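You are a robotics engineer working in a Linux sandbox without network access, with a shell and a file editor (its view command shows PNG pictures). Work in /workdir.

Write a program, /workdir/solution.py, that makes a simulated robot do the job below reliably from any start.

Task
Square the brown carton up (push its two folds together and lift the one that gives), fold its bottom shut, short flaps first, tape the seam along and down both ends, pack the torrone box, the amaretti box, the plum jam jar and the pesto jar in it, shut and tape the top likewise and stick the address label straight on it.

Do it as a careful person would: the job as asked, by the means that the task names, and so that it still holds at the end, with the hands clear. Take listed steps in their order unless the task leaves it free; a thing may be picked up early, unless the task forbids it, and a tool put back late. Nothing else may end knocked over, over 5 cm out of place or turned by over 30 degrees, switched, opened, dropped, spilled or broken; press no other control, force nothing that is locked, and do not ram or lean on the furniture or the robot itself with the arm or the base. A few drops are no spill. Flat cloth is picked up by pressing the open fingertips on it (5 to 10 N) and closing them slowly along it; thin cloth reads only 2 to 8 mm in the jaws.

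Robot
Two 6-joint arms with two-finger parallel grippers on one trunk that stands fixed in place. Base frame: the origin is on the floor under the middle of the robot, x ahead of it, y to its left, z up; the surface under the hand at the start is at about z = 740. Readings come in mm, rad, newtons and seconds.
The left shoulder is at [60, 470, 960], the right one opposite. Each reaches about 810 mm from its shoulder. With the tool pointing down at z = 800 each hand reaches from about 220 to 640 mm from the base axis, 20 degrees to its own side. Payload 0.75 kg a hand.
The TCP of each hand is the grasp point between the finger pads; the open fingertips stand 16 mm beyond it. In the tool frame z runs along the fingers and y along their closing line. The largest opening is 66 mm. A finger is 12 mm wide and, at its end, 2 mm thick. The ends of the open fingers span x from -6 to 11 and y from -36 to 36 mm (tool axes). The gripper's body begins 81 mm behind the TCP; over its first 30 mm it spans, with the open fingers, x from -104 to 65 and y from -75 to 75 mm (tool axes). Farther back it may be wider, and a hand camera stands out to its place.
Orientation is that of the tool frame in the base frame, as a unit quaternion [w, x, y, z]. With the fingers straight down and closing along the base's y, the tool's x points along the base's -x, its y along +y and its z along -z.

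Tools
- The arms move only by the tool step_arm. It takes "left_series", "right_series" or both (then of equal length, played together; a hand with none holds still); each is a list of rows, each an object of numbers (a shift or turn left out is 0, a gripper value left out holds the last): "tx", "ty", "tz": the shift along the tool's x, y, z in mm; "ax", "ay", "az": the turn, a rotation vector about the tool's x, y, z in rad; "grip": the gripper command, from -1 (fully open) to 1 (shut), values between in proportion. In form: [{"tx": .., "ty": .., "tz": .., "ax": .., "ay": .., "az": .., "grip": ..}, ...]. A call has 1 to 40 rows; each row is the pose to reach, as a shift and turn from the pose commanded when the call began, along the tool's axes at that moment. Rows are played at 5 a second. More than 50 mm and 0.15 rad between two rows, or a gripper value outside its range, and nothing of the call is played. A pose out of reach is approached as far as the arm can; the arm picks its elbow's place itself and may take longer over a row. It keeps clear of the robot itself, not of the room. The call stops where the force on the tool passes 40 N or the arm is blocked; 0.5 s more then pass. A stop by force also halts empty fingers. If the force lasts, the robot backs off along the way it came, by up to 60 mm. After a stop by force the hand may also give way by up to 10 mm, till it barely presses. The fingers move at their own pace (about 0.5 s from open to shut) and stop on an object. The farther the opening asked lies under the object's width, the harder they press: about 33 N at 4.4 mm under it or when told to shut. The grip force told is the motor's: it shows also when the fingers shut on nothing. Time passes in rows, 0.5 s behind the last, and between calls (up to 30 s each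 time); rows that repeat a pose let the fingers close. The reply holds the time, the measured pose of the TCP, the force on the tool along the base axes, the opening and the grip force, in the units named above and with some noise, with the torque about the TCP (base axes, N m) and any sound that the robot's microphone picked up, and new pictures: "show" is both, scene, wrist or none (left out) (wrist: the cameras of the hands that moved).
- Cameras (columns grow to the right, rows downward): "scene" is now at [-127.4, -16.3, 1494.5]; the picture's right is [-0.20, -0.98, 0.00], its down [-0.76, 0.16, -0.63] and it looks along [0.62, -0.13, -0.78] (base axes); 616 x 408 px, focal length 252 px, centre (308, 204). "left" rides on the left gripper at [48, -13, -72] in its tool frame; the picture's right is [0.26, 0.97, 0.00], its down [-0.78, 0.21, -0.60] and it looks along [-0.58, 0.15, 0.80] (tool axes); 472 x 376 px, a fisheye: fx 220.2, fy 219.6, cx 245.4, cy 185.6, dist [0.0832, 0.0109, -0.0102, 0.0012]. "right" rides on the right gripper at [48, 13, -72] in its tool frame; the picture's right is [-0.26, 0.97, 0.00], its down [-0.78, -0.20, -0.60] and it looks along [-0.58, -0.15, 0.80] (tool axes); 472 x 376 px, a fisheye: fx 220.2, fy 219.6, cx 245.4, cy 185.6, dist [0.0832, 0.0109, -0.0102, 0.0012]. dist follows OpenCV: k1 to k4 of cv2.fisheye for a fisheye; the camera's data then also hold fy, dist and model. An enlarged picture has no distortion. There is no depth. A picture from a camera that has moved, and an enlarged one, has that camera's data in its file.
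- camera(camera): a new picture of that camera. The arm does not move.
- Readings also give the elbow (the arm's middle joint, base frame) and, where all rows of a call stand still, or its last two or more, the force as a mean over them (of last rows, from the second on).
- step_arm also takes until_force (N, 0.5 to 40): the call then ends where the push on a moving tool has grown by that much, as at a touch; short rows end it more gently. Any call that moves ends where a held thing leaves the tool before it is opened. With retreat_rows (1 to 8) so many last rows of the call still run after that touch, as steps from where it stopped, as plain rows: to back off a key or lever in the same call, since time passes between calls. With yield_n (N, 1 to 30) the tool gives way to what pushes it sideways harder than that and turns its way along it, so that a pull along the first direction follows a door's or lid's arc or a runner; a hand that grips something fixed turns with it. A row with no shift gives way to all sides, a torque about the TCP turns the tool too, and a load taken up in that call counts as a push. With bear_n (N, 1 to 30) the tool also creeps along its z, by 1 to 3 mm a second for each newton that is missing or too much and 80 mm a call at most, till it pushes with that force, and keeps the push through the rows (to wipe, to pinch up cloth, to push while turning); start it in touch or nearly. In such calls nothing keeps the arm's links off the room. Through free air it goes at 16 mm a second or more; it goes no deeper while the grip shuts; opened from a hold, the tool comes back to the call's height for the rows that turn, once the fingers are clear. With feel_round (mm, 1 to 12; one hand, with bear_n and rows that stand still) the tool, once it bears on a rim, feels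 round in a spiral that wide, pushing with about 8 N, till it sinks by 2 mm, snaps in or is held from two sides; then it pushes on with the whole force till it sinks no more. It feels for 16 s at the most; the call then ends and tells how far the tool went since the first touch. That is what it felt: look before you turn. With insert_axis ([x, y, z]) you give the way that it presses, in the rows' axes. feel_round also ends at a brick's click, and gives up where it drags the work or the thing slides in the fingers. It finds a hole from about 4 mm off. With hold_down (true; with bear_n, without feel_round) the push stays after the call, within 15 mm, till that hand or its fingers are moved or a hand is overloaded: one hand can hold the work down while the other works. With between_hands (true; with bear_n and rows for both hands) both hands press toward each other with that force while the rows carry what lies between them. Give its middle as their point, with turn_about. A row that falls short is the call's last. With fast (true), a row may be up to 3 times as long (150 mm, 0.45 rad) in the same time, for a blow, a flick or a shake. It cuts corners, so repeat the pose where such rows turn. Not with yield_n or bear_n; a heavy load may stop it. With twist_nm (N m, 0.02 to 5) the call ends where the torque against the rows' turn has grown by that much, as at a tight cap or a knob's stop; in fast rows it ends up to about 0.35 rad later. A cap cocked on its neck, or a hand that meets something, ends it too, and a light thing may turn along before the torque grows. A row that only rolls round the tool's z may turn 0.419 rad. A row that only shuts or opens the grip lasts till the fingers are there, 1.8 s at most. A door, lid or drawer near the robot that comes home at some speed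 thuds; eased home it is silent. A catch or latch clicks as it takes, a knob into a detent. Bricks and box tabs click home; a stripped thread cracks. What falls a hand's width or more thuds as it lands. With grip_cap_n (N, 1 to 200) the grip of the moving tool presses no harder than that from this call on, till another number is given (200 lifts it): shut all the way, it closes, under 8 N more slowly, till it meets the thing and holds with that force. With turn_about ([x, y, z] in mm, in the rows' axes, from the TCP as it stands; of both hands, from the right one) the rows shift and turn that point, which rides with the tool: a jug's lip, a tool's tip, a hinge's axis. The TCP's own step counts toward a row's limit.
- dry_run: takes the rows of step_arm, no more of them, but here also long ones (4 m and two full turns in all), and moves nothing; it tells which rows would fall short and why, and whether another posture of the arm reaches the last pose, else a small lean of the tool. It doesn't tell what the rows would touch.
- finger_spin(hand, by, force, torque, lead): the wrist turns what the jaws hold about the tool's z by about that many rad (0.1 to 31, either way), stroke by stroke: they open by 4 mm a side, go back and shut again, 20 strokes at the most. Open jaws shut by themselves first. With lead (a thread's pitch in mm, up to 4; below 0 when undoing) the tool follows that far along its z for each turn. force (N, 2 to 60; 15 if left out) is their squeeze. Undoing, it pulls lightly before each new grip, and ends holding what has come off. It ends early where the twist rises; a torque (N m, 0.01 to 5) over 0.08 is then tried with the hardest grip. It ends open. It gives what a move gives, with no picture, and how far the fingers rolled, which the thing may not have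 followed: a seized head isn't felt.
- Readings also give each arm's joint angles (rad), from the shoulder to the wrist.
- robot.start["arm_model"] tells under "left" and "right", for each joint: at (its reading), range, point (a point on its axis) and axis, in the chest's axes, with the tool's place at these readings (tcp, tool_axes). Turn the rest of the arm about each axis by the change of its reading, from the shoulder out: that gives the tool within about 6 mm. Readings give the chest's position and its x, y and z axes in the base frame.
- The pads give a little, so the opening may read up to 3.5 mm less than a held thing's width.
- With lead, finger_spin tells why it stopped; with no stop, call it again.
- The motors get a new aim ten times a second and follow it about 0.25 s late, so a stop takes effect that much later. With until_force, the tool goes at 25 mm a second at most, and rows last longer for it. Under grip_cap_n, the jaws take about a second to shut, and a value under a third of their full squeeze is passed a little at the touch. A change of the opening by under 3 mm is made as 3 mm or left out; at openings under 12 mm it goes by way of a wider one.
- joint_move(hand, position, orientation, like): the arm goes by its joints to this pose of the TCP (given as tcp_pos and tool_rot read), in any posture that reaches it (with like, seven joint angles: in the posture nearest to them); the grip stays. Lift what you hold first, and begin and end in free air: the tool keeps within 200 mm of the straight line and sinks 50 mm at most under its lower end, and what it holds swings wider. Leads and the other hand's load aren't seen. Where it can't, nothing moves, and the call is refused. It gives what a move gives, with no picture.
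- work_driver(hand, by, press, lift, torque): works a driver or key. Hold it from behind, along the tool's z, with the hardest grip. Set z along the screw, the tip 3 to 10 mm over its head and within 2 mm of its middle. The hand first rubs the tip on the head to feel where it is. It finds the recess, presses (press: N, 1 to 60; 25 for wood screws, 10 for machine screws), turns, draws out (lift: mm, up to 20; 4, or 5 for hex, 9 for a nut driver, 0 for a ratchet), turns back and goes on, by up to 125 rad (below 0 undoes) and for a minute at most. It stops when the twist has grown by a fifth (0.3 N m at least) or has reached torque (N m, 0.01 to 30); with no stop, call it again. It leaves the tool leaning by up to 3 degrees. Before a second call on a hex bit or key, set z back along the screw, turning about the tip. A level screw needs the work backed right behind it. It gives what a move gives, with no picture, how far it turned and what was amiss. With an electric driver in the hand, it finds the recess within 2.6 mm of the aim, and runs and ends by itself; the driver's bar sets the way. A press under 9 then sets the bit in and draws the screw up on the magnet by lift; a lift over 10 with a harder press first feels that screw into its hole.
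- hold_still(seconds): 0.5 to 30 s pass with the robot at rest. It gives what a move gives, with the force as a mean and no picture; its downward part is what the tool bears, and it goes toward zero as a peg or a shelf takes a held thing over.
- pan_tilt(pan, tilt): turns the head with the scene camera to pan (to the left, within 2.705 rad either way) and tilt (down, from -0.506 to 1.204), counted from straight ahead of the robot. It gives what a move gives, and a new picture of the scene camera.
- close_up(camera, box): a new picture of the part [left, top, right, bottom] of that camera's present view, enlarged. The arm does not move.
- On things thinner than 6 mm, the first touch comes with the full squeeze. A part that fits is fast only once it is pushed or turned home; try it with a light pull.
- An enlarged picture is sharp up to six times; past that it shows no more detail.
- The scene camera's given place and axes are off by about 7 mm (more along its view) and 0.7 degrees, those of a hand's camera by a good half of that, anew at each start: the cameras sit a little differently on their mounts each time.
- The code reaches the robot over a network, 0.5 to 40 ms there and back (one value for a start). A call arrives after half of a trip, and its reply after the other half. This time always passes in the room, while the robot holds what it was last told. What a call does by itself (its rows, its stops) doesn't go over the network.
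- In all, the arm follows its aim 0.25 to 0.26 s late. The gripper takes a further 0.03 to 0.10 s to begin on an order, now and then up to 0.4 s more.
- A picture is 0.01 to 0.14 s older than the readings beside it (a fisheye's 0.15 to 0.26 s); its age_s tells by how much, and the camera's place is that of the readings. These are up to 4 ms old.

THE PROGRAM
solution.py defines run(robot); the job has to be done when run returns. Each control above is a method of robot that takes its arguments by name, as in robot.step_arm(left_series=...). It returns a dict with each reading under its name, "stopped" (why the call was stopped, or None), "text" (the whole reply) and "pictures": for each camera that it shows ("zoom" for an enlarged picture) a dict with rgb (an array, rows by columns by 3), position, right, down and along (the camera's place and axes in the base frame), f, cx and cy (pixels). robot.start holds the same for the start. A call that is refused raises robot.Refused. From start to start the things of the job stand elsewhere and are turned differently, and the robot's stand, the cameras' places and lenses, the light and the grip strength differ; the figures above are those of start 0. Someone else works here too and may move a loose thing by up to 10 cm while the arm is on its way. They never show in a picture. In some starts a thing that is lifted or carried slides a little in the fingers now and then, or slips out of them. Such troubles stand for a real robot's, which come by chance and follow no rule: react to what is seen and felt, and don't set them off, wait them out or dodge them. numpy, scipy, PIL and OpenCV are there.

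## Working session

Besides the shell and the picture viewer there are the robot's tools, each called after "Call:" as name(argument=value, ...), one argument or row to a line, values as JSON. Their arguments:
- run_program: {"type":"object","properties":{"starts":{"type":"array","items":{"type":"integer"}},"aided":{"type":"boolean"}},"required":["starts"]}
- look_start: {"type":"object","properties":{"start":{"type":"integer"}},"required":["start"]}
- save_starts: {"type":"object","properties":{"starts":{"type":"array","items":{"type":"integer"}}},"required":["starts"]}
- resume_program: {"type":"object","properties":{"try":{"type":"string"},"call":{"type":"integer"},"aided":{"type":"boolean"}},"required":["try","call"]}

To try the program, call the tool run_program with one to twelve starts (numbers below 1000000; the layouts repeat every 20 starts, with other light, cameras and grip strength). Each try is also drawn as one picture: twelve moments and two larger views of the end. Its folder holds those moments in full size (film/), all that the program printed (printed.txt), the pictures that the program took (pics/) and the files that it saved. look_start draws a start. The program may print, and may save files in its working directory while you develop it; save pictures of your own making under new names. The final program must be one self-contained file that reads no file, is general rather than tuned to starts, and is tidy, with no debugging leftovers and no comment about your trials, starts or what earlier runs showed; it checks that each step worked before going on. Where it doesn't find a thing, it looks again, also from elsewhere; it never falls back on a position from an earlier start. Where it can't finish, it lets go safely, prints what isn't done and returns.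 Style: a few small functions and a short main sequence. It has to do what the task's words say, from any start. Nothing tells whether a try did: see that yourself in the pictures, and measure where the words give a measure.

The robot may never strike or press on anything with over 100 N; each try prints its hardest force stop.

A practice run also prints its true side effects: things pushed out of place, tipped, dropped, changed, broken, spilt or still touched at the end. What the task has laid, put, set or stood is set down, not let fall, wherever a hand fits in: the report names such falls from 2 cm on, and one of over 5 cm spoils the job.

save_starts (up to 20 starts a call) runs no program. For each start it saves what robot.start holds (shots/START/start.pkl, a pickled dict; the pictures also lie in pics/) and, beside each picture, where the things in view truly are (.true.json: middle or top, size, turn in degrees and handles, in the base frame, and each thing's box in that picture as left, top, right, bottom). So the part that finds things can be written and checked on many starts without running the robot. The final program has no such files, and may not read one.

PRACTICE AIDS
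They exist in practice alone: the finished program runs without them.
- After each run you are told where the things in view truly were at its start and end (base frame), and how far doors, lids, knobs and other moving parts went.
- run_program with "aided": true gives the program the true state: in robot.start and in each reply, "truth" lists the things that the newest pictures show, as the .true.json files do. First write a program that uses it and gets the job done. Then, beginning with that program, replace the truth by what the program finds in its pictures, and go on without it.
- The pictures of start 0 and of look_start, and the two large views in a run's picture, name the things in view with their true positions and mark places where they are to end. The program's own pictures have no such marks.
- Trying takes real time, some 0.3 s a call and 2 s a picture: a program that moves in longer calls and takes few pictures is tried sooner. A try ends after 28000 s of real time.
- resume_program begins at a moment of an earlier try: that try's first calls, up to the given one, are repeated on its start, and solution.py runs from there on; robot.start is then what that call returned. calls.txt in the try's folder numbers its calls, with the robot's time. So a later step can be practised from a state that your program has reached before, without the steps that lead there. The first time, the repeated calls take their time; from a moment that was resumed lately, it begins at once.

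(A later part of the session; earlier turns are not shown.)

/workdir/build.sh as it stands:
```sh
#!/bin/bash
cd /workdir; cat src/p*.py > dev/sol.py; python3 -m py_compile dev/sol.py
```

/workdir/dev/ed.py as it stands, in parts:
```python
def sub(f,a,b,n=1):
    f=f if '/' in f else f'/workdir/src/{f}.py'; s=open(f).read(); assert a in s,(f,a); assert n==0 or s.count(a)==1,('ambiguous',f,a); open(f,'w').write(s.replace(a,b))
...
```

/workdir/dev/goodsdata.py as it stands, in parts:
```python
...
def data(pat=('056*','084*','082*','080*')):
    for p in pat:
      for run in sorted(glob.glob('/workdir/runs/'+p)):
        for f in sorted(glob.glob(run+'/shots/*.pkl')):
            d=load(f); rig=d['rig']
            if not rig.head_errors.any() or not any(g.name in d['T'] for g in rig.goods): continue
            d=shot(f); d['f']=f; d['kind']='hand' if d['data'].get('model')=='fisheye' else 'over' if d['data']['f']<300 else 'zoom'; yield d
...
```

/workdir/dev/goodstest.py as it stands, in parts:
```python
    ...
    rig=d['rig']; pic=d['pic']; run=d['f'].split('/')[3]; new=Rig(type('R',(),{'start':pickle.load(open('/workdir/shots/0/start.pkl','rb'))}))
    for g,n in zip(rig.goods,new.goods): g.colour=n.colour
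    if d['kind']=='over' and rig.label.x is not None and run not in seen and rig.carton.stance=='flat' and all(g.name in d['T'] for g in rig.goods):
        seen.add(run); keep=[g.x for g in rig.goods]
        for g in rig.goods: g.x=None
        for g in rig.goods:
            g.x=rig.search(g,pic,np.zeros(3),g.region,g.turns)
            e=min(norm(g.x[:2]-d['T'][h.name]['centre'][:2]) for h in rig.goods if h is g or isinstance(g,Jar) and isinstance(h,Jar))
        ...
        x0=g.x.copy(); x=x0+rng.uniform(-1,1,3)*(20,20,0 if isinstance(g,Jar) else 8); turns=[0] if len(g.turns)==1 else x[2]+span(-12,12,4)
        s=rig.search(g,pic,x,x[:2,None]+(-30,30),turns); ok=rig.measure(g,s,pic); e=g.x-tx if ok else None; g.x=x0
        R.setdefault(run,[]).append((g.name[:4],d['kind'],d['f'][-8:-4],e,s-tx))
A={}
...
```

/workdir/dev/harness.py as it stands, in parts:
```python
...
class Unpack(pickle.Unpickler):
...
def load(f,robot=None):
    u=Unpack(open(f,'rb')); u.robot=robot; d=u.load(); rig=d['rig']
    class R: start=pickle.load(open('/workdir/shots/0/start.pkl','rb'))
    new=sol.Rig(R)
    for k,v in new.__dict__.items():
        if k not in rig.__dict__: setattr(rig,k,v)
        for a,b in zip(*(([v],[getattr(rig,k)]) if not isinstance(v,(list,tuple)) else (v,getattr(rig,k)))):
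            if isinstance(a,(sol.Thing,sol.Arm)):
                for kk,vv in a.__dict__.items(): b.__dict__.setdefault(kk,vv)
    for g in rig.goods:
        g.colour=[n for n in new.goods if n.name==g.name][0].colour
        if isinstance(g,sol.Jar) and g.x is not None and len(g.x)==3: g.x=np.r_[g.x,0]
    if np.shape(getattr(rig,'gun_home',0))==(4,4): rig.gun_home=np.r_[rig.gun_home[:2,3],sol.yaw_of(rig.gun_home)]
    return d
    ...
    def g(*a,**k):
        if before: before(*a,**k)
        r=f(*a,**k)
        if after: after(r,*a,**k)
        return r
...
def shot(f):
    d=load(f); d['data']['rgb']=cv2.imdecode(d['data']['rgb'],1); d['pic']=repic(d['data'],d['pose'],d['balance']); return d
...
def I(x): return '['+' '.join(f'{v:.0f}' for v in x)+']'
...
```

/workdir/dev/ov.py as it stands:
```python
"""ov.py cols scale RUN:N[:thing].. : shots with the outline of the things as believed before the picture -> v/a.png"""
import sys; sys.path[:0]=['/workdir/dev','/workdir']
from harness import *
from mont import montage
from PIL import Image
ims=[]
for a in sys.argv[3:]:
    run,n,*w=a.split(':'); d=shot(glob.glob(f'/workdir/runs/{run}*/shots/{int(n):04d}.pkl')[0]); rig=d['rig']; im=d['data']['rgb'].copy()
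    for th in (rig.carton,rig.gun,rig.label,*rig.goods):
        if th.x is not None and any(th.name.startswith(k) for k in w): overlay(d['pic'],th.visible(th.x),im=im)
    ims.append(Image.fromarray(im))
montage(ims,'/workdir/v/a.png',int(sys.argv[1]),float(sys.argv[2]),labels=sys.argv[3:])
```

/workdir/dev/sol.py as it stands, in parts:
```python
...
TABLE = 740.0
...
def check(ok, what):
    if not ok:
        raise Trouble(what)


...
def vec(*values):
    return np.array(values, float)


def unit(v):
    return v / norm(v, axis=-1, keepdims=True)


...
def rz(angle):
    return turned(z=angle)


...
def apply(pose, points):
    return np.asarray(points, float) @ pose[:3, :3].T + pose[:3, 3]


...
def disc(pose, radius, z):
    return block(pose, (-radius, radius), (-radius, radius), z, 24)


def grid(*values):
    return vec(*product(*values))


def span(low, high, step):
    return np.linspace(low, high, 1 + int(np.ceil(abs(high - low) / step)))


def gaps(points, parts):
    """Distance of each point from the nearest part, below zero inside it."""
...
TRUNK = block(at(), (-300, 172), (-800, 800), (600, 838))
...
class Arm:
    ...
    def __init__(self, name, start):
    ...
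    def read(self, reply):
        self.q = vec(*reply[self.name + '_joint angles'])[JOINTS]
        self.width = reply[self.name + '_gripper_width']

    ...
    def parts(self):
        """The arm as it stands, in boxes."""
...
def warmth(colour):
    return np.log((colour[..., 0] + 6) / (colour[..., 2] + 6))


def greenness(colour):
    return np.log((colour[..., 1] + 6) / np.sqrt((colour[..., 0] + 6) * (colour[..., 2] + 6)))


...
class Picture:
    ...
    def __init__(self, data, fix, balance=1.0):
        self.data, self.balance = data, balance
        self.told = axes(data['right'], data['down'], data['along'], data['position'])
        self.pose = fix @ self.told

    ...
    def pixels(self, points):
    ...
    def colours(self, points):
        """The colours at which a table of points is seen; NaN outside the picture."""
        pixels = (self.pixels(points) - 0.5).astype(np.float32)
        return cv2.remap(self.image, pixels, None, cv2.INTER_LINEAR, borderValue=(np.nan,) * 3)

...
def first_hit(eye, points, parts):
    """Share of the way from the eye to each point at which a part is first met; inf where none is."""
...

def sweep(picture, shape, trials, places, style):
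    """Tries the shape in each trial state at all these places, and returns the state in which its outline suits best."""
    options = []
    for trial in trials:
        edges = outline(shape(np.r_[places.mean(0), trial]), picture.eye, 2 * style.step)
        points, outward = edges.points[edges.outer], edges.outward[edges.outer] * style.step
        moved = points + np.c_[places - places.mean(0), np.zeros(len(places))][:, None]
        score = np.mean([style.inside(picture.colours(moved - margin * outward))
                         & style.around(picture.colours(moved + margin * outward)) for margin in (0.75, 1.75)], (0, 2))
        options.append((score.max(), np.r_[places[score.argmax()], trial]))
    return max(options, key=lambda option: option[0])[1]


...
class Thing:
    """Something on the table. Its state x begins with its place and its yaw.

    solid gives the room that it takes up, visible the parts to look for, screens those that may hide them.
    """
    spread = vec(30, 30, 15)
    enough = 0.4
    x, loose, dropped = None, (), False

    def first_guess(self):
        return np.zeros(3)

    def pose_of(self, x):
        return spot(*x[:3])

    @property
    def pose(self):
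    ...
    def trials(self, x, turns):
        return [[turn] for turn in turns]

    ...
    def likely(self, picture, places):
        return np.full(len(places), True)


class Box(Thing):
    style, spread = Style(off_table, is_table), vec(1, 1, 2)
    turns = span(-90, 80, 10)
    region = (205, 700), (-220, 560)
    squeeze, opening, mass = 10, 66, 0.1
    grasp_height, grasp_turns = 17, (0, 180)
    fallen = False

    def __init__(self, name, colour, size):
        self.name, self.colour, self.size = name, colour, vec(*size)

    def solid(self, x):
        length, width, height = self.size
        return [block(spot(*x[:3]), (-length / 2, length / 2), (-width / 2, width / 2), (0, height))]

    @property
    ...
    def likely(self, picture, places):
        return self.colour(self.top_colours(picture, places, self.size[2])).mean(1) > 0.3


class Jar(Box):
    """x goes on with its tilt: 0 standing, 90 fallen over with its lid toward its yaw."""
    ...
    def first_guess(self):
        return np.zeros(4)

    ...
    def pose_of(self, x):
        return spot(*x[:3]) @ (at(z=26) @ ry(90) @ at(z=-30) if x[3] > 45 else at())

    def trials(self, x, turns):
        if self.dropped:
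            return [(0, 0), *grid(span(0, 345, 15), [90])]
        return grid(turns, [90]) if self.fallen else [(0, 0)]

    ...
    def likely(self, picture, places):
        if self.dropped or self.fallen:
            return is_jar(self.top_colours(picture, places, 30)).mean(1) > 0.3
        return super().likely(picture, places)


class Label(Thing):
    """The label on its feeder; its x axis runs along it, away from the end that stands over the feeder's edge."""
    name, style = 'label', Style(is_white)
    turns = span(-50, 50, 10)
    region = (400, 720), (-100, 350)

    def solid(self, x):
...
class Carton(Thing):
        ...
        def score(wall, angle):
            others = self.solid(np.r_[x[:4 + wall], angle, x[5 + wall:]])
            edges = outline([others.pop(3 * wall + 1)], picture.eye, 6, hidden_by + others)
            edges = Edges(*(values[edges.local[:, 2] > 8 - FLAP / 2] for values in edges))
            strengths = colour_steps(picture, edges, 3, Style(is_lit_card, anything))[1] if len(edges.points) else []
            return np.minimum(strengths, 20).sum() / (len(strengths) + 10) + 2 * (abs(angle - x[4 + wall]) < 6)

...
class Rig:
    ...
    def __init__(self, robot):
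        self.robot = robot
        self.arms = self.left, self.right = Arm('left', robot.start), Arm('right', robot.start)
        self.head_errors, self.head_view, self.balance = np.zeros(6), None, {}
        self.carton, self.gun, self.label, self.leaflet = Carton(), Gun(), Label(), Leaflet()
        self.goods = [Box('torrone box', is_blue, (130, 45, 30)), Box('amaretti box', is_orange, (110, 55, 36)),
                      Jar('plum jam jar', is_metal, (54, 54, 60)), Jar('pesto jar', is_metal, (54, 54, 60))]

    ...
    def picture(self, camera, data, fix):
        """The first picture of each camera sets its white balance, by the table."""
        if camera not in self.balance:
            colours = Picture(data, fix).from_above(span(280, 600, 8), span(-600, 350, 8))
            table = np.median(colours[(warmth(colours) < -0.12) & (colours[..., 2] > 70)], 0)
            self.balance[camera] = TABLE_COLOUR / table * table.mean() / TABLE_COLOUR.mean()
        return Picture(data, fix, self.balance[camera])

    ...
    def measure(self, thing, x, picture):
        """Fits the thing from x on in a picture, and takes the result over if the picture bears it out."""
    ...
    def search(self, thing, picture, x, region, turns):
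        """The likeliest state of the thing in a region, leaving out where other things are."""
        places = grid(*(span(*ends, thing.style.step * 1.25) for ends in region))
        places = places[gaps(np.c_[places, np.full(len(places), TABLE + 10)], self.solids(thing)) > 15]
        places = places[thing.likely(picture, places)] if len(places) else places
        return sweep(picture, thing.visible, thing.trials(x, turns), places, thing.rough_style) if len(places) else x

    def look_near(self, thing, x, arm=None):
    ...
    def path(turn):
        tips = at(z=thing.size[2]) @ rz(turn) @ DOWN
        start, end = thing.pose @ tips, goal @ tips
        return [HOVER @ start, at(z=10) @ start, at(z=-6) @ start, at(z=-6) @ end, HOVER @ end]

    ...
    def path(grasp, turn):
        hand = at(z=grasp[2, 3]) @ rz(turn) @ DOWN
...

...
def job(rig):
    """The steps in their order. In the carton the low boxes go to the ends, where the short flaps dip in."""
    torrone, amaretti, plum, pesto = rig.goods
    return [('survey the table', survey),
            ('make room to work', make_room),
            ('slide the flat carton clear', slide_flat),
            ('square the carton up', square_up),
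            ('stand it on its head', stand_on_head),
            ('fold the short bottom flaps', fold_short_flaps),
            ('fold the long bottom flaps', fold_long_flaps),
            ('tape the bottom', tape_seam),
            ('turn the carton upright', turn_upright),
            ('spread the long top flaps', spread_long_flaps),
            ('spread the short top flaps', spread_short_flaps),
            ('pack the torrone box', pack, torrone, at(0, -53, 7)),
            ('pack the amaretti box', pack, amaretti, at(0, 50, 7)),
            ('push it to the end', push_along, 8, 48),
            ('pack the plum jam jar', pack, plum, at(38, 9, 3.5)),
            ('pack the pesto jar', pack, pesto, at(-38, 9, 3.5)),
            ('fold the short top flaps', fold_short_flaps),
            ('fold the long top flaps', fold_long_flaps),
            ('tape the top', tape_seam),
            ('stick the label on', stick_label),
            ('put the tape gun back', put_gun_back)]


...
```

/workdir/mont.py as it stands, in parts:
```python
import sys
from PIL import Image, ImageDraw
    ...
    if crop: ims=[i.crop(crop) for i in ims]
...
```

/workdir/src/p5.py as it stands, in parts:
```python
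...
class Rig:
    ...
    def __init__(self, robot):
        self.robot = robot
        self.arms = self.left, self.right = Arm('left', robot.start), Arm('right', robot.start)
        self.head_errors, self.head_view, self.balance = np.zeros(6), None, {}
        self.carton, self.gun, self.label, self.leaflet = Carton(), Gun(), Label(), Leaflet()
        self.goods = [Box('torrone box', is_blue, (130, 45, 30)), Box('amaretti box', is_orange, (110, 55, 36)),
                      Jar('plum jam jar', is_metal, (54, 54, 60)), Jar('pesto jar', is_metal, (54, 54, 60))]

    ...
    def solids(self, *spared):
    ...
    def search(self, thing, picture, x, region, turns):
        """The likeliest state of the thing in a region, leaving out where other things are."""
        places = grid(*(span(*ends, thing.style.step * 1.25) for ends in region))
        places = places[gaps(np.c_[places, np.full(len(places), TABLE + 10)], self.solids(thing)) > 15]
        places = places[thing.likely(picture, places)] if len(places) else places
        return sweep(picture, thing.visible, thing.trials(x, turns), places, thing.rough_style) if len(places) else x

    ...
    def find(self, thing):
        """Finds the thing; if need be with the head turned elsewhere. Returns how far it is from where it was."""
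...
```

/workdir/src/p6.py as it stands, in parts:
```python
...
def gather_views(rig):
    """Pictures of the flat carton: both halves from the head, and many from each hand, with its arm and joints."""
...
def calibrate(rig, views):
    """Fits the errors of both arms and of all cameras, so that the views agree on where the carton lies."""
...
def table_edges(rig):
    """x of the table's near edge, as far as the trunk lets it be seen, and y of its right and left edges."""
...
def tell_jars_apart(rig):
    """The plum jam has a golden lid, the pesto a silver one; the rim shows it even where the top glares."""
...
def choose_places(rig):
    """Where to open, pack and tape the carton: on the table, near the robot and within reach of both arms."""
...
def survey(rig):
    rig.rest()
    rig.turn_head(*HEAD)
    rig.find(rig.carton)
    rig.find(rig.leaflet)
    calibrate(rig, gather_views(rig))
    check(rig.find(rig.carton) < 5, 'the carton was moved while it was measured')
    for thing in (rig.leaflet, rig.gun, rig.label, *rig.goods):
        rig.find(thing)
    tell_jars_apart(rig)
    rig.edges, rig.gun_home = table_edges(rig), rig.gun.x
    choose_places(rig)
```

```bash
cd /workdir; cat src/p2.py; sed -n 1,145p src/p1.py | grep -n "^def \|^class \|^[A-Z_, ]* = " 
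```

```text
# ---------------------------------------------------------------------------------------------------------- arms

JOINTS = [0, 1, 3, 4, 5, 6]
TIP = at(3, 0, 16)
DOWN = ry(180)
SIDEWAYS = rz(90) @ DOWN
SAG = vec(0, -1.88, -2, -13, -10, 0) / 1000
FRICTION = vec(4.3, 4.2, 2, 3, 3, 7.3) / 1000
LOAD_FRICTION = vec(0, 0.85, 1.3, 0, 0, 0) / 1000
TABLE_TOP = block(at(), (150, 900), (-1100, 700), (600, TABLE))
TRUNK = block(at(), (-300, 172), (-800, 800), (600, 838))
Plan = namedtuple('Plan', 'tcps aim command heading')


@cache
def hand_points(width):
    """Points on the outside of the hand at this opening, from the fingertips."""
    fingers = [(x, side * (width / 2 + y), -back) for back in span(0, 86, 9) for side in (-1, 1)
               for x in (-5 - min(0.35 * back, 25), 5 + min(0.004 * back ** 2, 20))
               for y in (0.096 * back, 2 + min(0.42 * back, 25))]
    rail = grid((-21, 15), span(-76, 76, 19), (-116, -88))
    cameras = np.r_[grid((37, 57), (-23, 23), (-106, -86)), grid((-115, -89, -63), (-22, 0, 22), (-159, -135, -111))]
    return np.r_[fingers, rail, cameras, grid((-33, 27), (-28, 28), span(-236, -116, 24))]


def rows_from(origin, poses):
    moves = (difference(at(), inv(origin) @ pose) for pose in poses)
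    return [dict(zip(('tx', 'ty', 'tz', 'ax', 'ay', 'az'), np.r_[shift, np.radians(turn)].tolist()))
            for shift, turn in moves]


class Arm:
    """Kinematics of one arm, with its calibration and with the give of its soft joints."""

    def __init__(self, name, start):
        model, chest = start['arm_model'][name], vec(*start['chest position'])
        self.name, self.side = name, 1 if name == 'left' else -1
        self.zero, self.range = vec(*model['at'])[JOINTS], vec(*model['range'])[JOINTS]
        self.points, self.axes = vec(*model['point'])[JOINTS] + chest, unit(vec(*model['axis'])[JOINTS])
        self.tip = axes(*model['tool_axes'], chest + model['tcp']) @ TIP
        self.errors = np.zeros(17)
        self.held, self.way, self.load, self.mass = None, [], np.zeros((0, 3)), 0.0
        self.read(start)
        self.command = self.q + self.lead(self.q, 0)
        self.note_free()

    def read(self, reply):
        self.q = vec(*reply[self.name + '_joint angles'])[JOINTS]
        self.width = reply[self.name + '_gripper_width']

    @property
    def holds(self):
        return self.held is not None and self.width > self.held.thickness - 6

    def chain(self, q):
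        """Pose of the hand by the plain model, and a point and the direction of each joint's axis."""
        pose, points, directions = np.eye(4), [], []
        for point, axis, angle in zip(self.points, self.axes, q - self.zero):
            points.append(pose[:3, :3] @ point + pose[:3, 3])
            directions.append(pose[:3, :3] @ axis)
            joint = np.eye(4)
            joint[:3, :3] = cv2.Rodrigues(axis * angle)[0]
            joint[:3, 3] = point - joint[:3, :3] @ point
            pose = pose @ joint
        return pose @ self.tip, vec(*points), vec(*directions)

    def mount(self, errors):
        return at(*self.points[0] + errors[6:9]) @ turned(*errors[9:11]) @ at(*-self.points[0])

    def true_pose(self, q, errors):
        """errors: six joint offsets, shift and tilt of the arm's mount, shift and turn of its camera."""
        return self.mount(errors) @ self.chain(q + np.radians(errors[:6]))[0]

    def camera_fix(self, q, errors):
        """What takes the told place of the hand's camera to its true place."""
        lens = at(45, 0, -88)
        return self.true_pose(q, errors) @ lens @ at(*errors[11:14]) @ turned(*errors[14:]) @ inv(
            self.chain(q)[0] @ lens)

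    @property
    def pose(self):
        return self.true_pose(self.q, self.errors)

    def joints_for(self, pose, q):
        """Joint angles near q that give this pose, whatever their limits; None where it is out of reach."""
        goal, offsets = inv(self.mount(self.errors)) @ pose, np.radians(self.errors[:6])
        q = q + offsets
        for _ in range(40):
            now, points, directions = self.chain(q)
            shift, turn = difference(now, goal)
            miss = np.r_[shift, 200 * np.radians(turn)]
            if norm(miss) < 0.05:
                break
            slopes = np.c_[np.cross(directions, now[:3, 3] - points), 200 * directions]
            step = np.linalg.solve(slopes @ slopes.T + 25 * np.eye(6), slopes @ miss)
            q = q + step * min(1, 0.4 / np.abs(step).max())
        return q - offsets if norm(miss) < 1.5 else None

    def slack(self, q):
        return np.minimum(q - self.range[:, 0], self.range[:, 1] - q).min(-1)

    def follow(self, poses, q):
        """Joint angles along the poses from q on; None where the arm cannot follow."""
        track = []
        for pose in poses:
            q = self.joints_for(pose, q)
            if q is None or self.slack(q) < 0.02:
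                return None
            track.append(q)
        return vec(*track)

    def postures(self, pose):
        """The joint angles that give this pose: with the wrist bent one way or the other."""
        x, y, z = apply(pose, (0, 0, -216)) - self.points[1]
        for roll, bend in product((0, 1.5, -1.5), (1.2, -1.2)) if norm((x, y, z)) < 610 else ():
            q = self.joints_for(pose, vec(np.arctan2(y, x) * self.axes[0, 2], 0.2, 1.7, roll, bend, 0))
            if q is not None and self.slack(q * (1, 1, 1, 0, 0, 0)) > 0.02:
                flipped = q * (1, 1, 1, 1, -1, 1) + (0, 0, 0, np.pi, 0, np.pi)
                return [q for q in wrapped(vec(q, flipped), 2 * np.pi) if self.slack(q) > 0.02]
        return []

    def track(self, path):
        """Joint angles along the path, in the posture that follows it most easily; None where none does."""
        def effort(track):
            strain = 30 * max(0, 0.25 - self.slack(track).min()) + 20 * max(0, 0.3 - np.abs(track[:, 4]).min())
            return strain + np.abs(track[0] - self.q).sum() / 2

        poses = subdivide([[path[0], *path]], 40, 12)[0]
        tracks = [self.follow(poses, q) for q in self.postures(path[0])]
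        return min((track for track in tracks if track is not None), key=effort, default=None)

    def lead(self, q, heading):
        """How far the command must lead the joints against gravity, and against friction when heading either way."""
        pose, points, directions = self.chain(q)
        torque = np.zeros(6)
        for centre, count, mass in ((points[2], 2, 1.2), (points[4], 4, 1.0), (apply(pose, (-18, 0, -126)), 6, 0.8),
                                    (apply(pose, self.load.sum(0) / max(len(self.load), 1)), 6, self.mass)):
            torque[:count] -= mass * 9.81e-3 * np.cross(directions[:count], centre - points[:count])[:, 2]
        return SAG * torque + heading * (FRICTION + LOAD_FRICTION * np.abs(torque))

    def plan(self, poses):
        """The commands for the TCP that lead the hand through the poses, from its present command on."""
        q = self.q if self.aim is None else self.joints_for(self.aim, self.q)
        track = None if q is None else self.follow(poses, q)
        check(track is not None, f'the {self.name} arm cannot follow its path')
        heading, commands = self.heading, [self.command]
        for before, after in pairwise([q, *track]):
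            heading = np.clip(heading + (after - before) / 0.002, -1, 1)
            commands.append(after + self.lead(after, heading))
        return Plan([self.tcp(command) for command in commands], poses[-1], commands[-1], heading)

    def beyond(self, pose):
        """The pose, shifted by as much as the hand lags sideways behind its aim, as far as the arm reaches."""
        lag = np.zeros(2) if self.aim is None else np.clip((self.aim - self.pose)[:2, 3], -30, 30)
        aims = (at(*share * lag) @ pose for share in (1, 0.5))
        return next((aim for aim in aims if self.follow([aim], self.q) is not None), pose)

    def tcp(self, q):
        return self.chain(q)[0] @ inv(TIP)

    def note_free(self):
        """The hand touches nothing, so its command lies within the joints' friction of where it is."""
        low, high = self.lead(self.q, -1), self.lead(self.q, 1)
        lead = np.clip(self.command - self.q, low, high)
        self.command, self.heading, self.aim = self.q + lead, (2 * lead - low - high) / (high - low), None

    def body(self, q):
        """Points on the arm, and the thickness round each."""
        joints = self.chain(q)[1]
        links = np.r_[np.linspace(joints[1], joints[2], 8)[4:], np.linspace(joints[2], joints[4], 8)]
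        hand = apply(self.true_pose(q, self.errors), np.r_[hand_points(round(self.width)), self.load])
        return np.r_[links, hand], np.r_[np.full(len(links), 34), np.zeros(len(hand))]

    def parts(self):
        """The arm as it stands, in boxes."""
        _, joints, (_, across, *_) = self.chain(self.q)
        pose, w = self.pose, self.width / 2
        links = [block(axes(across, np.cross(unit(b - a), across), unit(b - a), a), (-32, 32), (-32, 32),
                       (-25, norm(b - a) + 25)) for a, b in (joints[[1, 2]], joints[[2, 4]])]
        fingers = [block(pose, x, side * vec(w, w + y), z) for side in (-1, 1) for x, y, z in (
            ((-13, 8), 12, (-22, 0)), ((-22, 15), 22, (-48, -22)), ((-30, 25), 28, (-88, -48)))]
        return [*links, *fingers, block(pose, (-21, 15), (-76, 76), (-116, -88)),
                block(pose, (-115, 27), (-24, 24), (-160, -111)), block(pose, (-35, 30), (-35, 35), (-240, -116))]


17:TABLE = 740.0
20:class Trouble(Exception):
24:def check(ok, what):
34:def vec(*values):
38:def unit(v):
42:def at(x=0.0, y=0.0, z=0.0):
46:def turned(x=0.0, y=0.0, z=0.0):
53:def rx(angle):
57:def ry(angle):
61:def rz(angle):
65:def axes(x, y, z, origin=(0, 0, 0)):
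71:def spot(x, y, yaw=0.0):
76:def yaw_of(pose):
80:def apply(pose, points):
84:def difference(a, b):
89:def distance(a, b):
93:def blend(a, b, share):
100:def subdivide(paths, step, angle):
110:def wrapped(angle, period=360.0):
114:def block(pose, x, y, z, sides=4):
120:def disc(pose, radius, z):
124:def grid(*values):
128:def span(low, high, step):
132:def gaps(points, parts):
142:def corners(parts):
```

```bash
cd /workdir; ./build.sh; cd dev; sed -i 's/rig.search(g,pic,np.zeros(3),g.region,g.turns)/rig.search(g,pic,g.first_guess(),g.region,g.turns)/; s/x=x0+rng.uniform(-1,1,3)\*(20,20,0 if isinstance(g,Jar) else 8); turns=.*/x=x0.copy(); x[:3]+=rng.uniform(-1,1,3)*(20,20,0 if isinstance(g,Jar) else 8); turns=x[2]+span(-12,12,4)/; s/e=g.x-tx if ok/e=g.x[:3]-tx if ok/; s/e,s-tx))/e,s[:3]-tx))/' goodstest.py; time python3 goodstest.py 2>&1 | cut -c1-2500
```

```text
Traceback (most recent call last):
  File "/workdir/dev/goodstest.py", line 3, in <module>
    for d in data():
             ~~~~^^
  File "/workdir/dev/goodsdata.py", line 9, in data
    d=load(f); rig=d['rig']
  File "/workdir/dev/harness.py", line 54, in load
    g.colour=[n for n in new.goods if n.name==g.name][0].colour
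             ~~~~~~~~~~~~~~~~~~~~~~~~~~~~~~~~~~~~~~~~^^^
IndexError: list index out of range
real	0m0.404s
user	0m0.480s
sys	0m0.081s
```

```bash
cd /workdir; python3 - <<'E'
import re
s=open('dev/harness.py').read()
s=s.replace("""    for g in rig.goods:
        g.colour=[n for n in new.goods if n.name==g.name][0].colour
""","""    for g,n in zip(rig.goods,new.goods):
        g.colour,g.name,g.size=n.colour,n.name,n.size
""")
open('dev/harness.py','w').write(s)
E
cd dev; python3 - <<'E'
import sys; sys.path.insert(0,'/workdir/dev')
from harness import *
import glob
u=Unpack(open(sorted(glob.glob('/workdir/runs/056*/shots/*.pkl'))[5],'rb')); u.robot=None; d=u.load(); print([(type(g),g.name) for g in d['rig'].goods])
E
time python3 goodstest.py 2>&1 | cut -c1-2500
```

```text
[(<class 'sol.Thing'>, 'torrone box'), (<class 'sol.Thing'>, 'amaretti box'), (<class 'sol.Jar'>, 'jar'), (<class 'sol.Jar'>, 'other jar')]
SEARCH 084_start8 amaretti box [255 515 -90] [393 40 758]
0842 0559 pest zoom MISS [-38 -20 -0]; 0842 0565 pest zoom [-9 1 0] [-10 0 -0]; 0848 0209 torr zoom [8 2 -1] [9 -0 -1]; 0848 0232 torr zoom [8 1 -1] [11 3 0]; 08219 0502 torr zoom MISS [10 -3 -6]; 0806 0457 torr zoom MISS [3 -11 -12]; 
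('amar', 'hand') 22 [0.9 0.6 0.3] [1.6 1.5 0.7]
('amar', 'zoom') 10 [0.4 1.5 0.2] [3.5 2.7 0.7]
('pest', 'hand') 20 [2.6 0.7 0. ] [4.6 1.9 0. ]
('pest', 'zoom') 9 [0.6 1.8 0. ] [26.7 22.1 19.8]
('plum', 'hand') 18 [3.1 1.4 0. ] [4.  3.1 0. ]
('plum', 'zoom') 7 [0.5 2.7 0. ] [3.8 3.7 0. ]
('torr', 'hand') 28 [0.5 0.8 0.2] [2.3 3.1 0.5]
('torr', 'zoom') 18 [1.1 1.3 0.4] [35.4 32.9 30.7]
real	0m15.359s
user	0m14.613s
sys	0m0.716s
```

```bash
cd /workdir; python3 - <<'E'
s=open('dev/harness.py').read()
s=s.replace("g.colour,g.name,g.size=n.colour,n.name,n.size","g.__class__,g.colour,g.name,g.size=type(n),n.colour,n.name,n.size; [g.__dict__.pop(k,0) for k in ('style','spread','turns','region','enough')]")
open('dev/harness.py','w').write(s)
E
cd dev; time python3 goodstest.py 2>&1 | cut -c1-2500; cat /workdir/runs/084_start5/say.txt | head -30 | cut -c1-200
```

```text
SEARCH 084_start8 amaretti box [255 515 -90] [393 40 758]
0842 0559 pest zoom MISS [-38 -20 -0]; 0842 0565 pest zoom [-9 1 0] [-10 0 -0]; 0848 0209 torr zoom [8 2 -1] [9 -0 -1]; 0848 0232 torr zoom [8 1 -1] [11 3 0]; 08219 0502 torr zoom MISS [10 -3 -6]; 0806 0457 torr zoom MISS [3 -11 -12]; 
('amar', 'hand') 22 [0.9 0.6 0.3] [1.6 1.5 0.7]
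('amar', 'zoom') 10 [0.4 1.5 0.2] [3.5 2.7 0.7]
('pest', 'hand') 20 [2.6 0.7 0. ] [4.6 1.9 0. ]
('pest', 'zoom') 9 [0.6 1.8 0. ] [26.7 22.1 19.8]
('plum', 'hand') 18 [3.1 1.4 0. ] [4.  3.1 0. ]
('plum', 'zoom') 7 [0.5 2.7 0. ] [3.8 3.7 0. ]
('torr', 'hand') 28 [0.5 0.8 0.2] [2.3 3.1 0.5]
('torr', 'zoom') 18 [1.1 1.3 0.4] [35.4 32.9 30.7]
   100 head amarett MISS 0.37 [475 105 -6]  
   103 head amarett MISS 0.33 [455 105 -6]  
   RETRY 104 'the amaretti box is not to be seen') survey:1061 find:964
   201 head amarett MISS 0.37 [475 105 -6]  
   204 head amarett MISS 0.33 [455 105 -6]  
   RETRY 205 'the amaretti box is not to be seen') survey:1061 find:964
   304 head amarett MISS 0.36 [475 105 -6]  
   307 head amarett MISS 0.33 [455 105 -6]  
   RETRY 308 'the amaretti box is not to be seen') survey:1061 find:964
   404 head amarett MISS 0.37 [475 105 -6]  
   407 head amarett MISS 0.33 [455 105 -6]  
FAIL 0 Trouble('the amaretti box is not to be seen') call 408 @insist:1791 survey:1061 find:964 check:25
real	0m16.777s
user	0m16.238s
sys	0m0.618s
```

```bash
cd /workdir; ls runs/056*/shots | head -8; ls runs/084_start5/shots | sed -n 25,45p | tr '\n' ' '; python3 dev/ov.py 3 0.8 084_start5:99 084_start5:100 084_start5:103; python3 - <<'E'
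import sys; sys.path.insert(0,'/workdir/dev')
from harness import *
d=shot('/workdir/runs/084_start5/shots/0099.pkl'); print({k:(v.get('centre'),v.get('yaw')) for k,v in d['T'].items() if 'centre' in v and 'flap' not in k})
E
```

```text
runs/056_start1/shots:
0003.pkl
0004.pkl
0005.pkl
0006.pkl
0009.pkl
0013.pkl
0016.pkl
0069.pkl 0072.pkl 0076.pkl 0080.pkl 0083.pkl 0086.pkl 0089.pkl 0091.pkl 0092.pkl 0093.pkl 0094.pkl 0095.pkl 0096.pkl 0097.pkl 0098.pkl 0099.pkl 0100.pkl 0101.pkl 0102.pkl 0103.pkl 0104.pkl {'torrone box': ([411.0, 310.0, 755.0], -157.0), 'amaretti box': ([520.0, 127.0, 758.0], -88.0), 'plum jam jar': ([419.0, 104.0, 770.0], 80.0), 'pesto jar': ([322.0, 118.0, 770.0], 150.0), 'address label': ([607.0, 115.0, 815.0], -98.0), 'red tape gun': ([524.0, -436.0, 769.0], 13.0), 'C back wall': ([405.0, -251.0, 751.0], None)}
```

View /workdir/v/a.png

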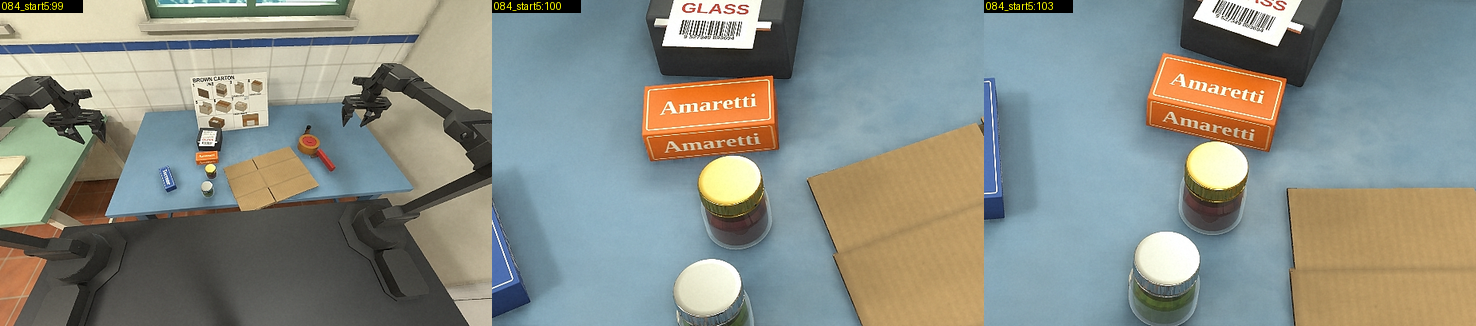

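```bash
cd /workdir; python3 - <<'E'
import sys; sys.path.insert(0,'dev')
from ed import *
sub('src/p5.py',"""        places = places[gaps(np.c_[places, np.full(len(places), TABLE + 10)], self.solids(thing)) > 15]
""","""        free = gaps(np.c_[places, np.full(len(places), TABLE + 10)], self.solids(thing)) > 15
        places = places[free & (places[:, 1] > self.edges[1]) & (places[:, 1] < self.edges[2])]
""")
sub('src/p5.py',"""        self.head_errors, self.head_view, self.balance = np.zeros(6), None, {}
""","""        self.head_errors, self.head_view, self.balance = np.zeros(6), None, {}
        self.calibrated, self.edges = False, (0, -np.inf, np.inf)
""")
sub('src/p6.py',"""    rig.find(rig.carton)
    rig.find(rig.leaflet)
    calibrate(rig, gather_views(rig))
    check(rig.find(rig.carton) < 5, 'the carton was moved while it was measured')
    for thing in (rig.leaflet, rig.gun, rig.label, *rig.goods):
        rig.find(thing)
    tell_jars_apart(rig)
    rig.edges, rig.gun_home = table_edges(rig), rig.gun.x
    choose_places(rig)
""","""    rig.find(rig.carton)
    rig.find(rig.leaflet)
    calibrate(rig, gather_views(rig))
    check(rig.find(rig.carton) < 5, 'the carton was moved while it was measured')


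def find_things(rig):
    rig.edges = table_edges(rig)
    for thing in (rig.leaflet, rig.gun, rig.label, *rig.goods):
        rig.find(thing)
    tell_jars_apart(rig)
    rig.gun_home = rig.gun.x
    choose_places(rig)
""")
sub('src/p5.py',"self.calibrated, self.edges = False, (0, -np.inf, np.inf)","self.edges = 0, -np.inf, np.inf")
E
cat dev/ed.py; ./build.sh; cat > dev/searchtest.py <<'E'
from goodsdata import *
seen=set()
for run in sorted(glob.glob('/workdir/runs/056*')+glob.glob('/workdir/runs/084*')+glob.glob('/workdir/runs/082*')+sum([glob.glob('/workdir/runs/'+a+'*') for a in sys.argv[1:]],[])):
    for f in sorted(glob.glob(run+'/shots/*.pkl')):
        d=load(f); rig=d['rig']
        if d['data']['f']>300 or d['data'].get('model')=='fisheye' or not rig.head_errors.any() or rig.label.x is None or not all(g.name in d['T'] for g in rig.goods): continue
        d=shot(f); rig=d['rig']; pic=d['pic']; rig.overview=lambda:pic; rig.edges=table_edges(rig); out=[]
        for g in rig.goods: g.x=None
        for g in rig.goods:
            g.x=rig.search(g,pic,g.first_guess(),g.region,g.turns)
            e=min(norm(g.x[:2]-d['T'][h.name]['centre'][:2]) for h in rig.goods if h is g or isinstance(g,Jar) and isinstance(h,Jar)); out.append(e)
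        print(run[-11:],I(rig.edges),I(out)); break
E
cd dev; python3 searchtest.py
```

```text
def sub(f,a,b,n=1):
    f=f if '/' in f else f'/workdir/src/{f}.py'; s=open(f).read(); assert a in s,(f,a); assert n==0 or s.count(a)==1,('ambiguous',f,a); open(f,'w').write(s.replace(a,b))
def cut(f,a,b,new):
    """replaces from the start of a up to the start of b (None: the end)"""
    f=f if '/' in f else f'/workdir/src/{f}.py'; s=open(f).read(); i=s.index(a); j=len(s) if b is None else s.index(b,i+1); open(f,'w').write(s[:i]+new+s[j:])
/084_start0 [195 -848 552] [5 5 6 15]
/084_start1 [249 -840 552] [6 7 6 5]
/084_start3 [195 -948 448] [3 3 1 5]
/084_start4 [195 -848 548] [7 5 4 13]
/084_start5 [243 -848 552] [8 3 3 7]
/084_start7 [240 -896 500] [7 6 8 5]
/084_start8 [195 -952 444] [13 10 3 9]
```

```bash
cd /workdir; python3 - <<'E'
import sys; sys.path.insert(0,'dev')
from ed import *
sub('p9',"""    return [('survey the table', survey),
""","""    return [('calibrate the arms and cameras', survey),
            ('find the things', find_things),
""")
E
./build.sh; ls runs/086_start0/shots | tr '\n' ' '; cat runs/086_start0/say.txt | cut -c1-150; ls runs/084_start8/shots | tail -12 | tr '\n' ' '; cat dev/exp_lay.py
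```

```text
0228.pkl 0246.pkl 0247.pkl 0252.pkl 0257.pkl 0267.pkl 0269.pkl 0270.pkl 0290.pkl 0291.pkl 0295.pkl 0298.pkl    228 head plum ja 0.63 [281 465 -0 0] err[-4 6 0] 
LAID 247 plum jam jar [330 200 0 90] [332.0, 209.0, 767.0] 94 73.0
   252 hand plum ja 0.57 [322 211 -7 90] err[-10 2 0] 
   257 hand plum ja 0.60 [333 213 -9 90] err[1 4 0] 
   267 hand plum ja 0.83 [340 276 0 0] err[-3 -0 0] 
   269 head plum ja 0.65 [335 280 0 0] err[-8 4 0] 
STOOD 269 [343.0, 276.0, 770.0] 0
   270 head pesto j 0.51 [372 463 0 0] err[-5 4 0] 
LAID 291 pesto jar [300 120 180 90] [301.0, 119.0, 767.0] 94 94.0
   295 hand pesto j 0.70 [304 120 181 90] err[3 1 0] 
   298 hand pesto j MISS 0.29 [324 120 181 90]  
trouble the pesto jar was moved 298
0233.pkl 0234.pkl 0235.pkl 0236.pkl 0237.pkl 0238.pkl 0239.pkl 0240.pkl 0241.pkl 0245.pkl 0250.pkl 0254.pkl from harness import *
from sol import *
def lay(rig,jar,x):
    g=Jar.grasps
    Jar.grasps=lambda s,w:[at(z=24)@rz(-s.x[2])@rz(t)@ry(-45)@rz(r)@DOWN for t in span(0,330,30) for r in (0,180)]
    try:
        best=None
        for grasp in jar.grasps(0):
            lean=(jar.pose@grasp)[:3,2]; t=np.degrees(np.arctan2(lean[1],lean[0]))
            keep=jar.x.copy(); jar.x[2]=t; G=inv(jar.pose)@spot(*keep[:3])@grasp
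            path=carrying(rig,jar,G,jar.pose_of(x)); room=rig.room({rig.left:path},jar)
            if room>5: best=path; break
            jar.x=keep
    finally: Jar.grasps=g
    if best is None: return False
    ln=rig.look_near; rig.look_near=lambda *a:True
    carry(rig,rig.left,jar,best); del rig.look_near; jar.x=x; return True
def go(robot,ck,plans):
    rig=begin(robot,ck); watch(2); L=rig.robot; rig.rest()
    for k,x in plans:
        jar=rig.goods[k]; rig.find(jar); x=vec(*x,90)
        if not lay(rig,jar,x): say('cannot lay',x); continue
        rig.rest(rig.left); rig.overview(); rig.zoom(corners(jar.solid(x)),50); t=L.T[jar.name]; say('LAID',L.n,jar.name,I(x),t['centre'],t.get('tilt'),t['yaw'])
        jar.x[:2]=vec(*t['centre'][:2])+(4,1)
        try: stand_up(rig,jar,corners(rig.carton.solid(rig.carton.x)))
        except Trouble as e: say('trouble',e,L.n); back_off(rig); break
        rig.rest(rig.left); rig.find(jar); t=L.T[jar.name]; say('STOOD',L.n,t['centre'],t.get('tilt'))
```

```bash
cd /workdir; python3 dev/ov.py 3 0.8 086:247:plum 086:291:pesto 084_start8:240 084_start8:241 084_start8:245 086:295:pesto
```

```text
(no output)
```

View /workdir/v/a.png

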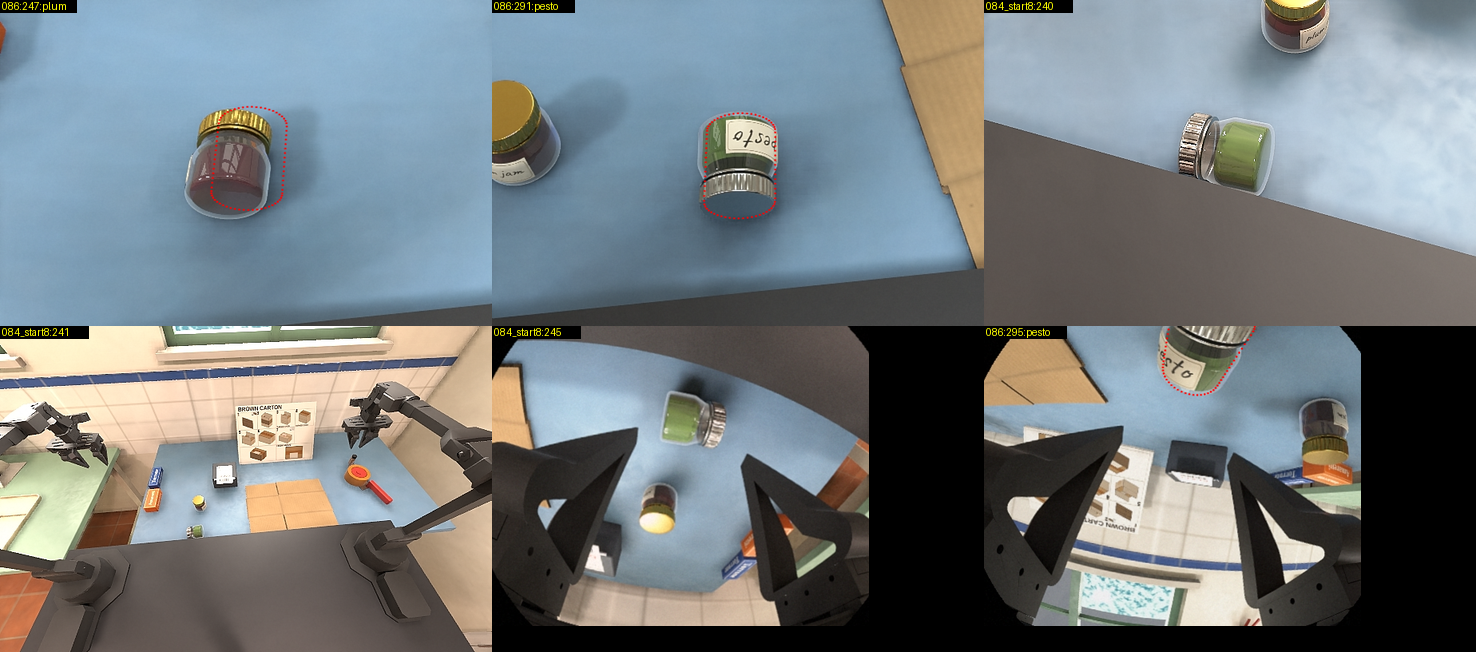

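```bash
cd /workdir; cat > dev/jarcol.py <<'E'
from goodsdata import *
np.set_printoptions(precision=2)
S={}
for d in data(('084*','082*','086*')):
    if d['kind']=='over': continue
    for g in d['rig'].goods[2:]:
        t=d['T'].get(g.name)
        if not t or abs(t['centre'][2]-770)>1.5: continue
        c=vec(*t['centre'])+(-4,-1,0); pic=d['pic']
        if norm(pic.pixels(c)-(308,204))>250 or (d['kind']=='hand' and norm(c-pic.eye)>350): continue
        to=unit((pic.eye-c)*(1,1,0))
        if (first_hit(pic.eye,c[None],[TRUNK,*d['rig'].left.parts(),*d['rig'].right.parts(),*d['rig'].solids(*d['rig'].goods[2:])])<1).any(): continue
        if unit(pic.eye-c)[2]>0.85: continue
        P=vec(*(c+apply(rz(a),to*24)+(0,0,z) for a in span(-45,45,15) for z in (-20,-14,-8,-2)))
        col=pic.colours(P[None])[0]
        if np.isfinite(col).all(): S.setdefault((g.name[:4],d['kind']),[]).append(col)
for k,v in S.items():
    c=np.concatenate(v); dark=c[c.mean(1)<120]
    print(k,len(v),len(dark)/len(c),'w',np.percentile(warmth(dark),(5,25,50,75,95)),'g',np.percentile(greenness(dark),(5,25,50,75,95)),np.median(dark,0))
for run,n in (('086',247),('086',291),('084_start8',240)):
    d=shot(glob.glob(f'/workdir/runs/{run}*/shots/{n:04d}.pkl')[0]); im=d['pic'].image
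    v=np.hstack([im/255*np.ones(3),np.clip(greenness(im)[...,None]*2+.5,0,1)*np.ones(3),np.clip(warmth(im)[...,None]*.7+.5,0,1)*np.ones(3)]); S.setdefault('im',[]).append(cv2.resize(v[100:310].reshape(210,3,616,3)[:,:,200:420].reshape(210,660,3),None,fx=1,fy=1))
cv2.imwrite('/workdir/v/a.png',np.vstack(S['im'])[...,::-1]*255)
E
cd dev; python3 jarcol.py
```

```text
('pest', 'zoom') 31 0.7776497695852534 w [-0.28 -0.13 -0.05  0.12  0.21] g [0.02 0.03 0.06 0.13 0.25] [74.26 84.25 79.04]
('pest', 'hand') 14 0.7882653061224489 w [-0.14 -0.04  0.1   0.18  0.27] g [0.03 0.12 0.19 0.26 0.31] [73.33 84.85 64.02]
('plum', 'hand') 21 0.7857142857142857 w [-0.14 -0.02  0.09  0.15  0.26] g [-0.13 -0.08 -0.05 -0.02  0.02] [72.96 66.78 66.21]
('plum', 'zoom') 46 0.781832298136646 w [-0.29 -0.12 -0.03  0.04  0.21] g [-0.15 -0.06 -0.03  0.01  0.04] [70.33 69.56 74.33][ WARN:0@7.281] global loadsave.cpp:1063 imwrite_ Unsupported depth image for selected encoder is fallbacked to CV_8U.
```

View /workdir/v/a.png

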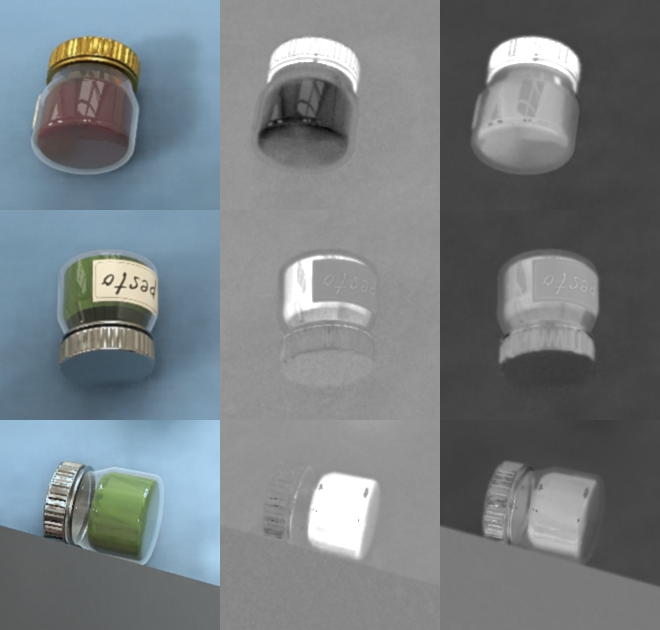

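```bash
cd /workdir; python3 - <<'E'
import sys; sys.path.insert(0,'dev')
from ed import *
sub('p3','''def sweep(picture, shape, trials, places, style):
''','''def sweep(picture, shape, trials, places, style, merit=lambda x, picture: 0):
''')
sub('p3','''        options.append((score.max(), np.r_[places[score.argmax()], trial]))
''','''        x = np.r_[places[score.argmax()], trial]
        options.append((score.max() + merit(x, picture), x))
''')
sub('p4','''    x, loose, dropped = None, (), False
''','''    x, loose, dropped, fallen = None, (), False, False
''')
sub('p4','''    grasp_height, grasp_turns = 17, (0, 180)
    fallen = False
''','''    grasp_height, grasp_turns = 17, (0, 180)
''')
sub('p4','''        return np.full(len(places), True)
''','''        return np.full(len(places), True)

    def merit(self, x, picture):
        return 0
''')
sub('p4','''    def first_guess(self):
        return np.zeros(4)

    @property
    def spread(self):
        return vec(2, 2, 4 if''','''    def __init__(self, name, tint):
        super().__init__(name, is_metal, (54, 54, 60))
        self.tint = tint

    def first_guess(self):
        return np.zeros(4)

    @property
    def spread(self):
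        return vec(2, 2, 4 if''')
sub('p4','''        return super().likely(picture, places)
''','''        return super().likely(picture, places)

    def merit(self, x, picture):
        """Tells which way the jar lies: by its tint, the filling is greener or less green than the lid."""
        points = apply(self.pose_of(x), grid(span(-20, 20, 5), span(-20, 20, 5), span(5, 60, 5)))
        filling, lid = (first_hit(picture.eye, points, [disc(self.pose_of(x), 22, z)]) for z in ((4, 33), (47, 60)))
        green = np.nan_to_num(greenness(picture.colours(points[None])[0]))
        return 2 * self.tint * np.subtract(*(green[part].sum() / (part.sum() + 10) for part in (filling < lid, lid < filling)))
''')
sub('p5',"Jar('plum jam jar', is_metal, (54, 54, 60)), Jar('pesto jar', is_metal, (54, 54, 60))]","Jar('plum jam jar', tint=-1), Jar('pesto jar', tint=1)]")
sub('p5','''        return sweep(picture, thing.visible, thing.trials(x, turns), places, thing.rough_style) if len(places) else x
''','''        if not len(places):
            return x
        return sweep(picture, thing.visible, thing.trials(x, turns), places, thing.rough_style, thing.merit)
''')
E
./build.sh; cat > dev/jartest.py <<'E'
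from goodsdata import *
for run,n,k,tx in (('086',247,2,(332,209,-9)),('086',291,3,(301,119,180)),('084_start8',240,3,(236,172,90)),('084_start8',245,3,(236,172,90)),('086',252,2,(332,209,-9)),('086',295,3,(301,119,180))):
    d=shot(glob.glob(f'/workdir/runs/{run}*/shots/{n:04d}.pkl')[0]); rig=d['rig']; g=rig.goods[k]; g.dropped=True; g.x=vec(tx[0]+15,tx[1]-12,0,0); t0=time.time()
    s=rig.search(g,d['pic'],g.x,g.x[:2,None]+(-30,30),[0]); g.x=s; ok=rig.measure(g,s,d['pic']); print(run,n,tx,I(s),ok,I(g.x),round(time.time()-t0,1))
for run,n,k,tx in (('086',246,2,(332,209,-9)),('086',290,3,(301,119,180)),('084_start8',241,3,(236,172,90))):
    d=shot(glob.glob(f'/workdir/runs/{run}*/shots/{n:04d}.pkl')[0]); rig=d['rig']; g=rig.goods[k]; g.dropped=True; g.x=vec(tx[0]+55,tx[1]-62,0,0); t0=time.time()
    s=rig.search(g,d['pic'],g.x,g.x[:2,None]+(-140,140),[0]); print('over',run,n,tx,I(s),round(time.time()-t0,1))
bad=n=0
for d in data(('084*',)):
    rig=d['rig']
    for g in rig.goods[2:]:
        t=d['T'].get(g.name)
        if d['kind']!='zoom' or not t or g.x is None or abs(t['centre'][2]-770)>1.5 or norm(d['pic'].pixels(vec(*t['centre']))-(308,204))>60 or norm(g.x[:2]-t['centre'][:2])>20: continue
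        g.dropped=True; s=rig.search(g,d['pic'],g.x,g.x[:2,None]+(-30,30),[0]); n+=1
        if s[3] or norm(s[:2]-t['centre'][:2])>12: bad+=1; print(d['f'][14:],g.name,I(s),t['centre'])
print(bad,n)
E
cd dev; python3 jartest.py
```

```text
086 247 (332, 209, -9) [327 212 0 90] True [326 211 2 90] 0.1
086 291 (301, 119, 180) [306 122 180 90] True [302 122 180 90] 0.1
084_start8 240 (236, 172, 90) [241 170 90 90] True [239 172 95 90] 0.1
084_start8 245 (236, 172, 90) [236 170 90 90] True [239 169 94 90] 0.1
086 252 (332, 209, -9) [317 207 0 90] True [320 208 0 90] 0.1
086 295 (301, 119, 180) [306 122 180 90] True [304 120 181 90] 0.1
over 086 246 (332, 209, -9) [327 212 0 90] 0.1
over 086 290 (301, 119, 180) [306 122 180 90] 0.1
over 084_start8 241 (236, 172, 90) [241 165 90 90] 0.2
084_start0/shots/0181.pkl pesto jar [265 247 30 90] [268.0, 240.0, 770.0]
084_start2/shots/0559.pkl pesto jar [565 300 120 90] [579.0, 310.0, 770.0]
084_start2/shots/0565.pkl pesto jar [575 305 0 90] [579.0, 310.0, 770.0]
3 12
```

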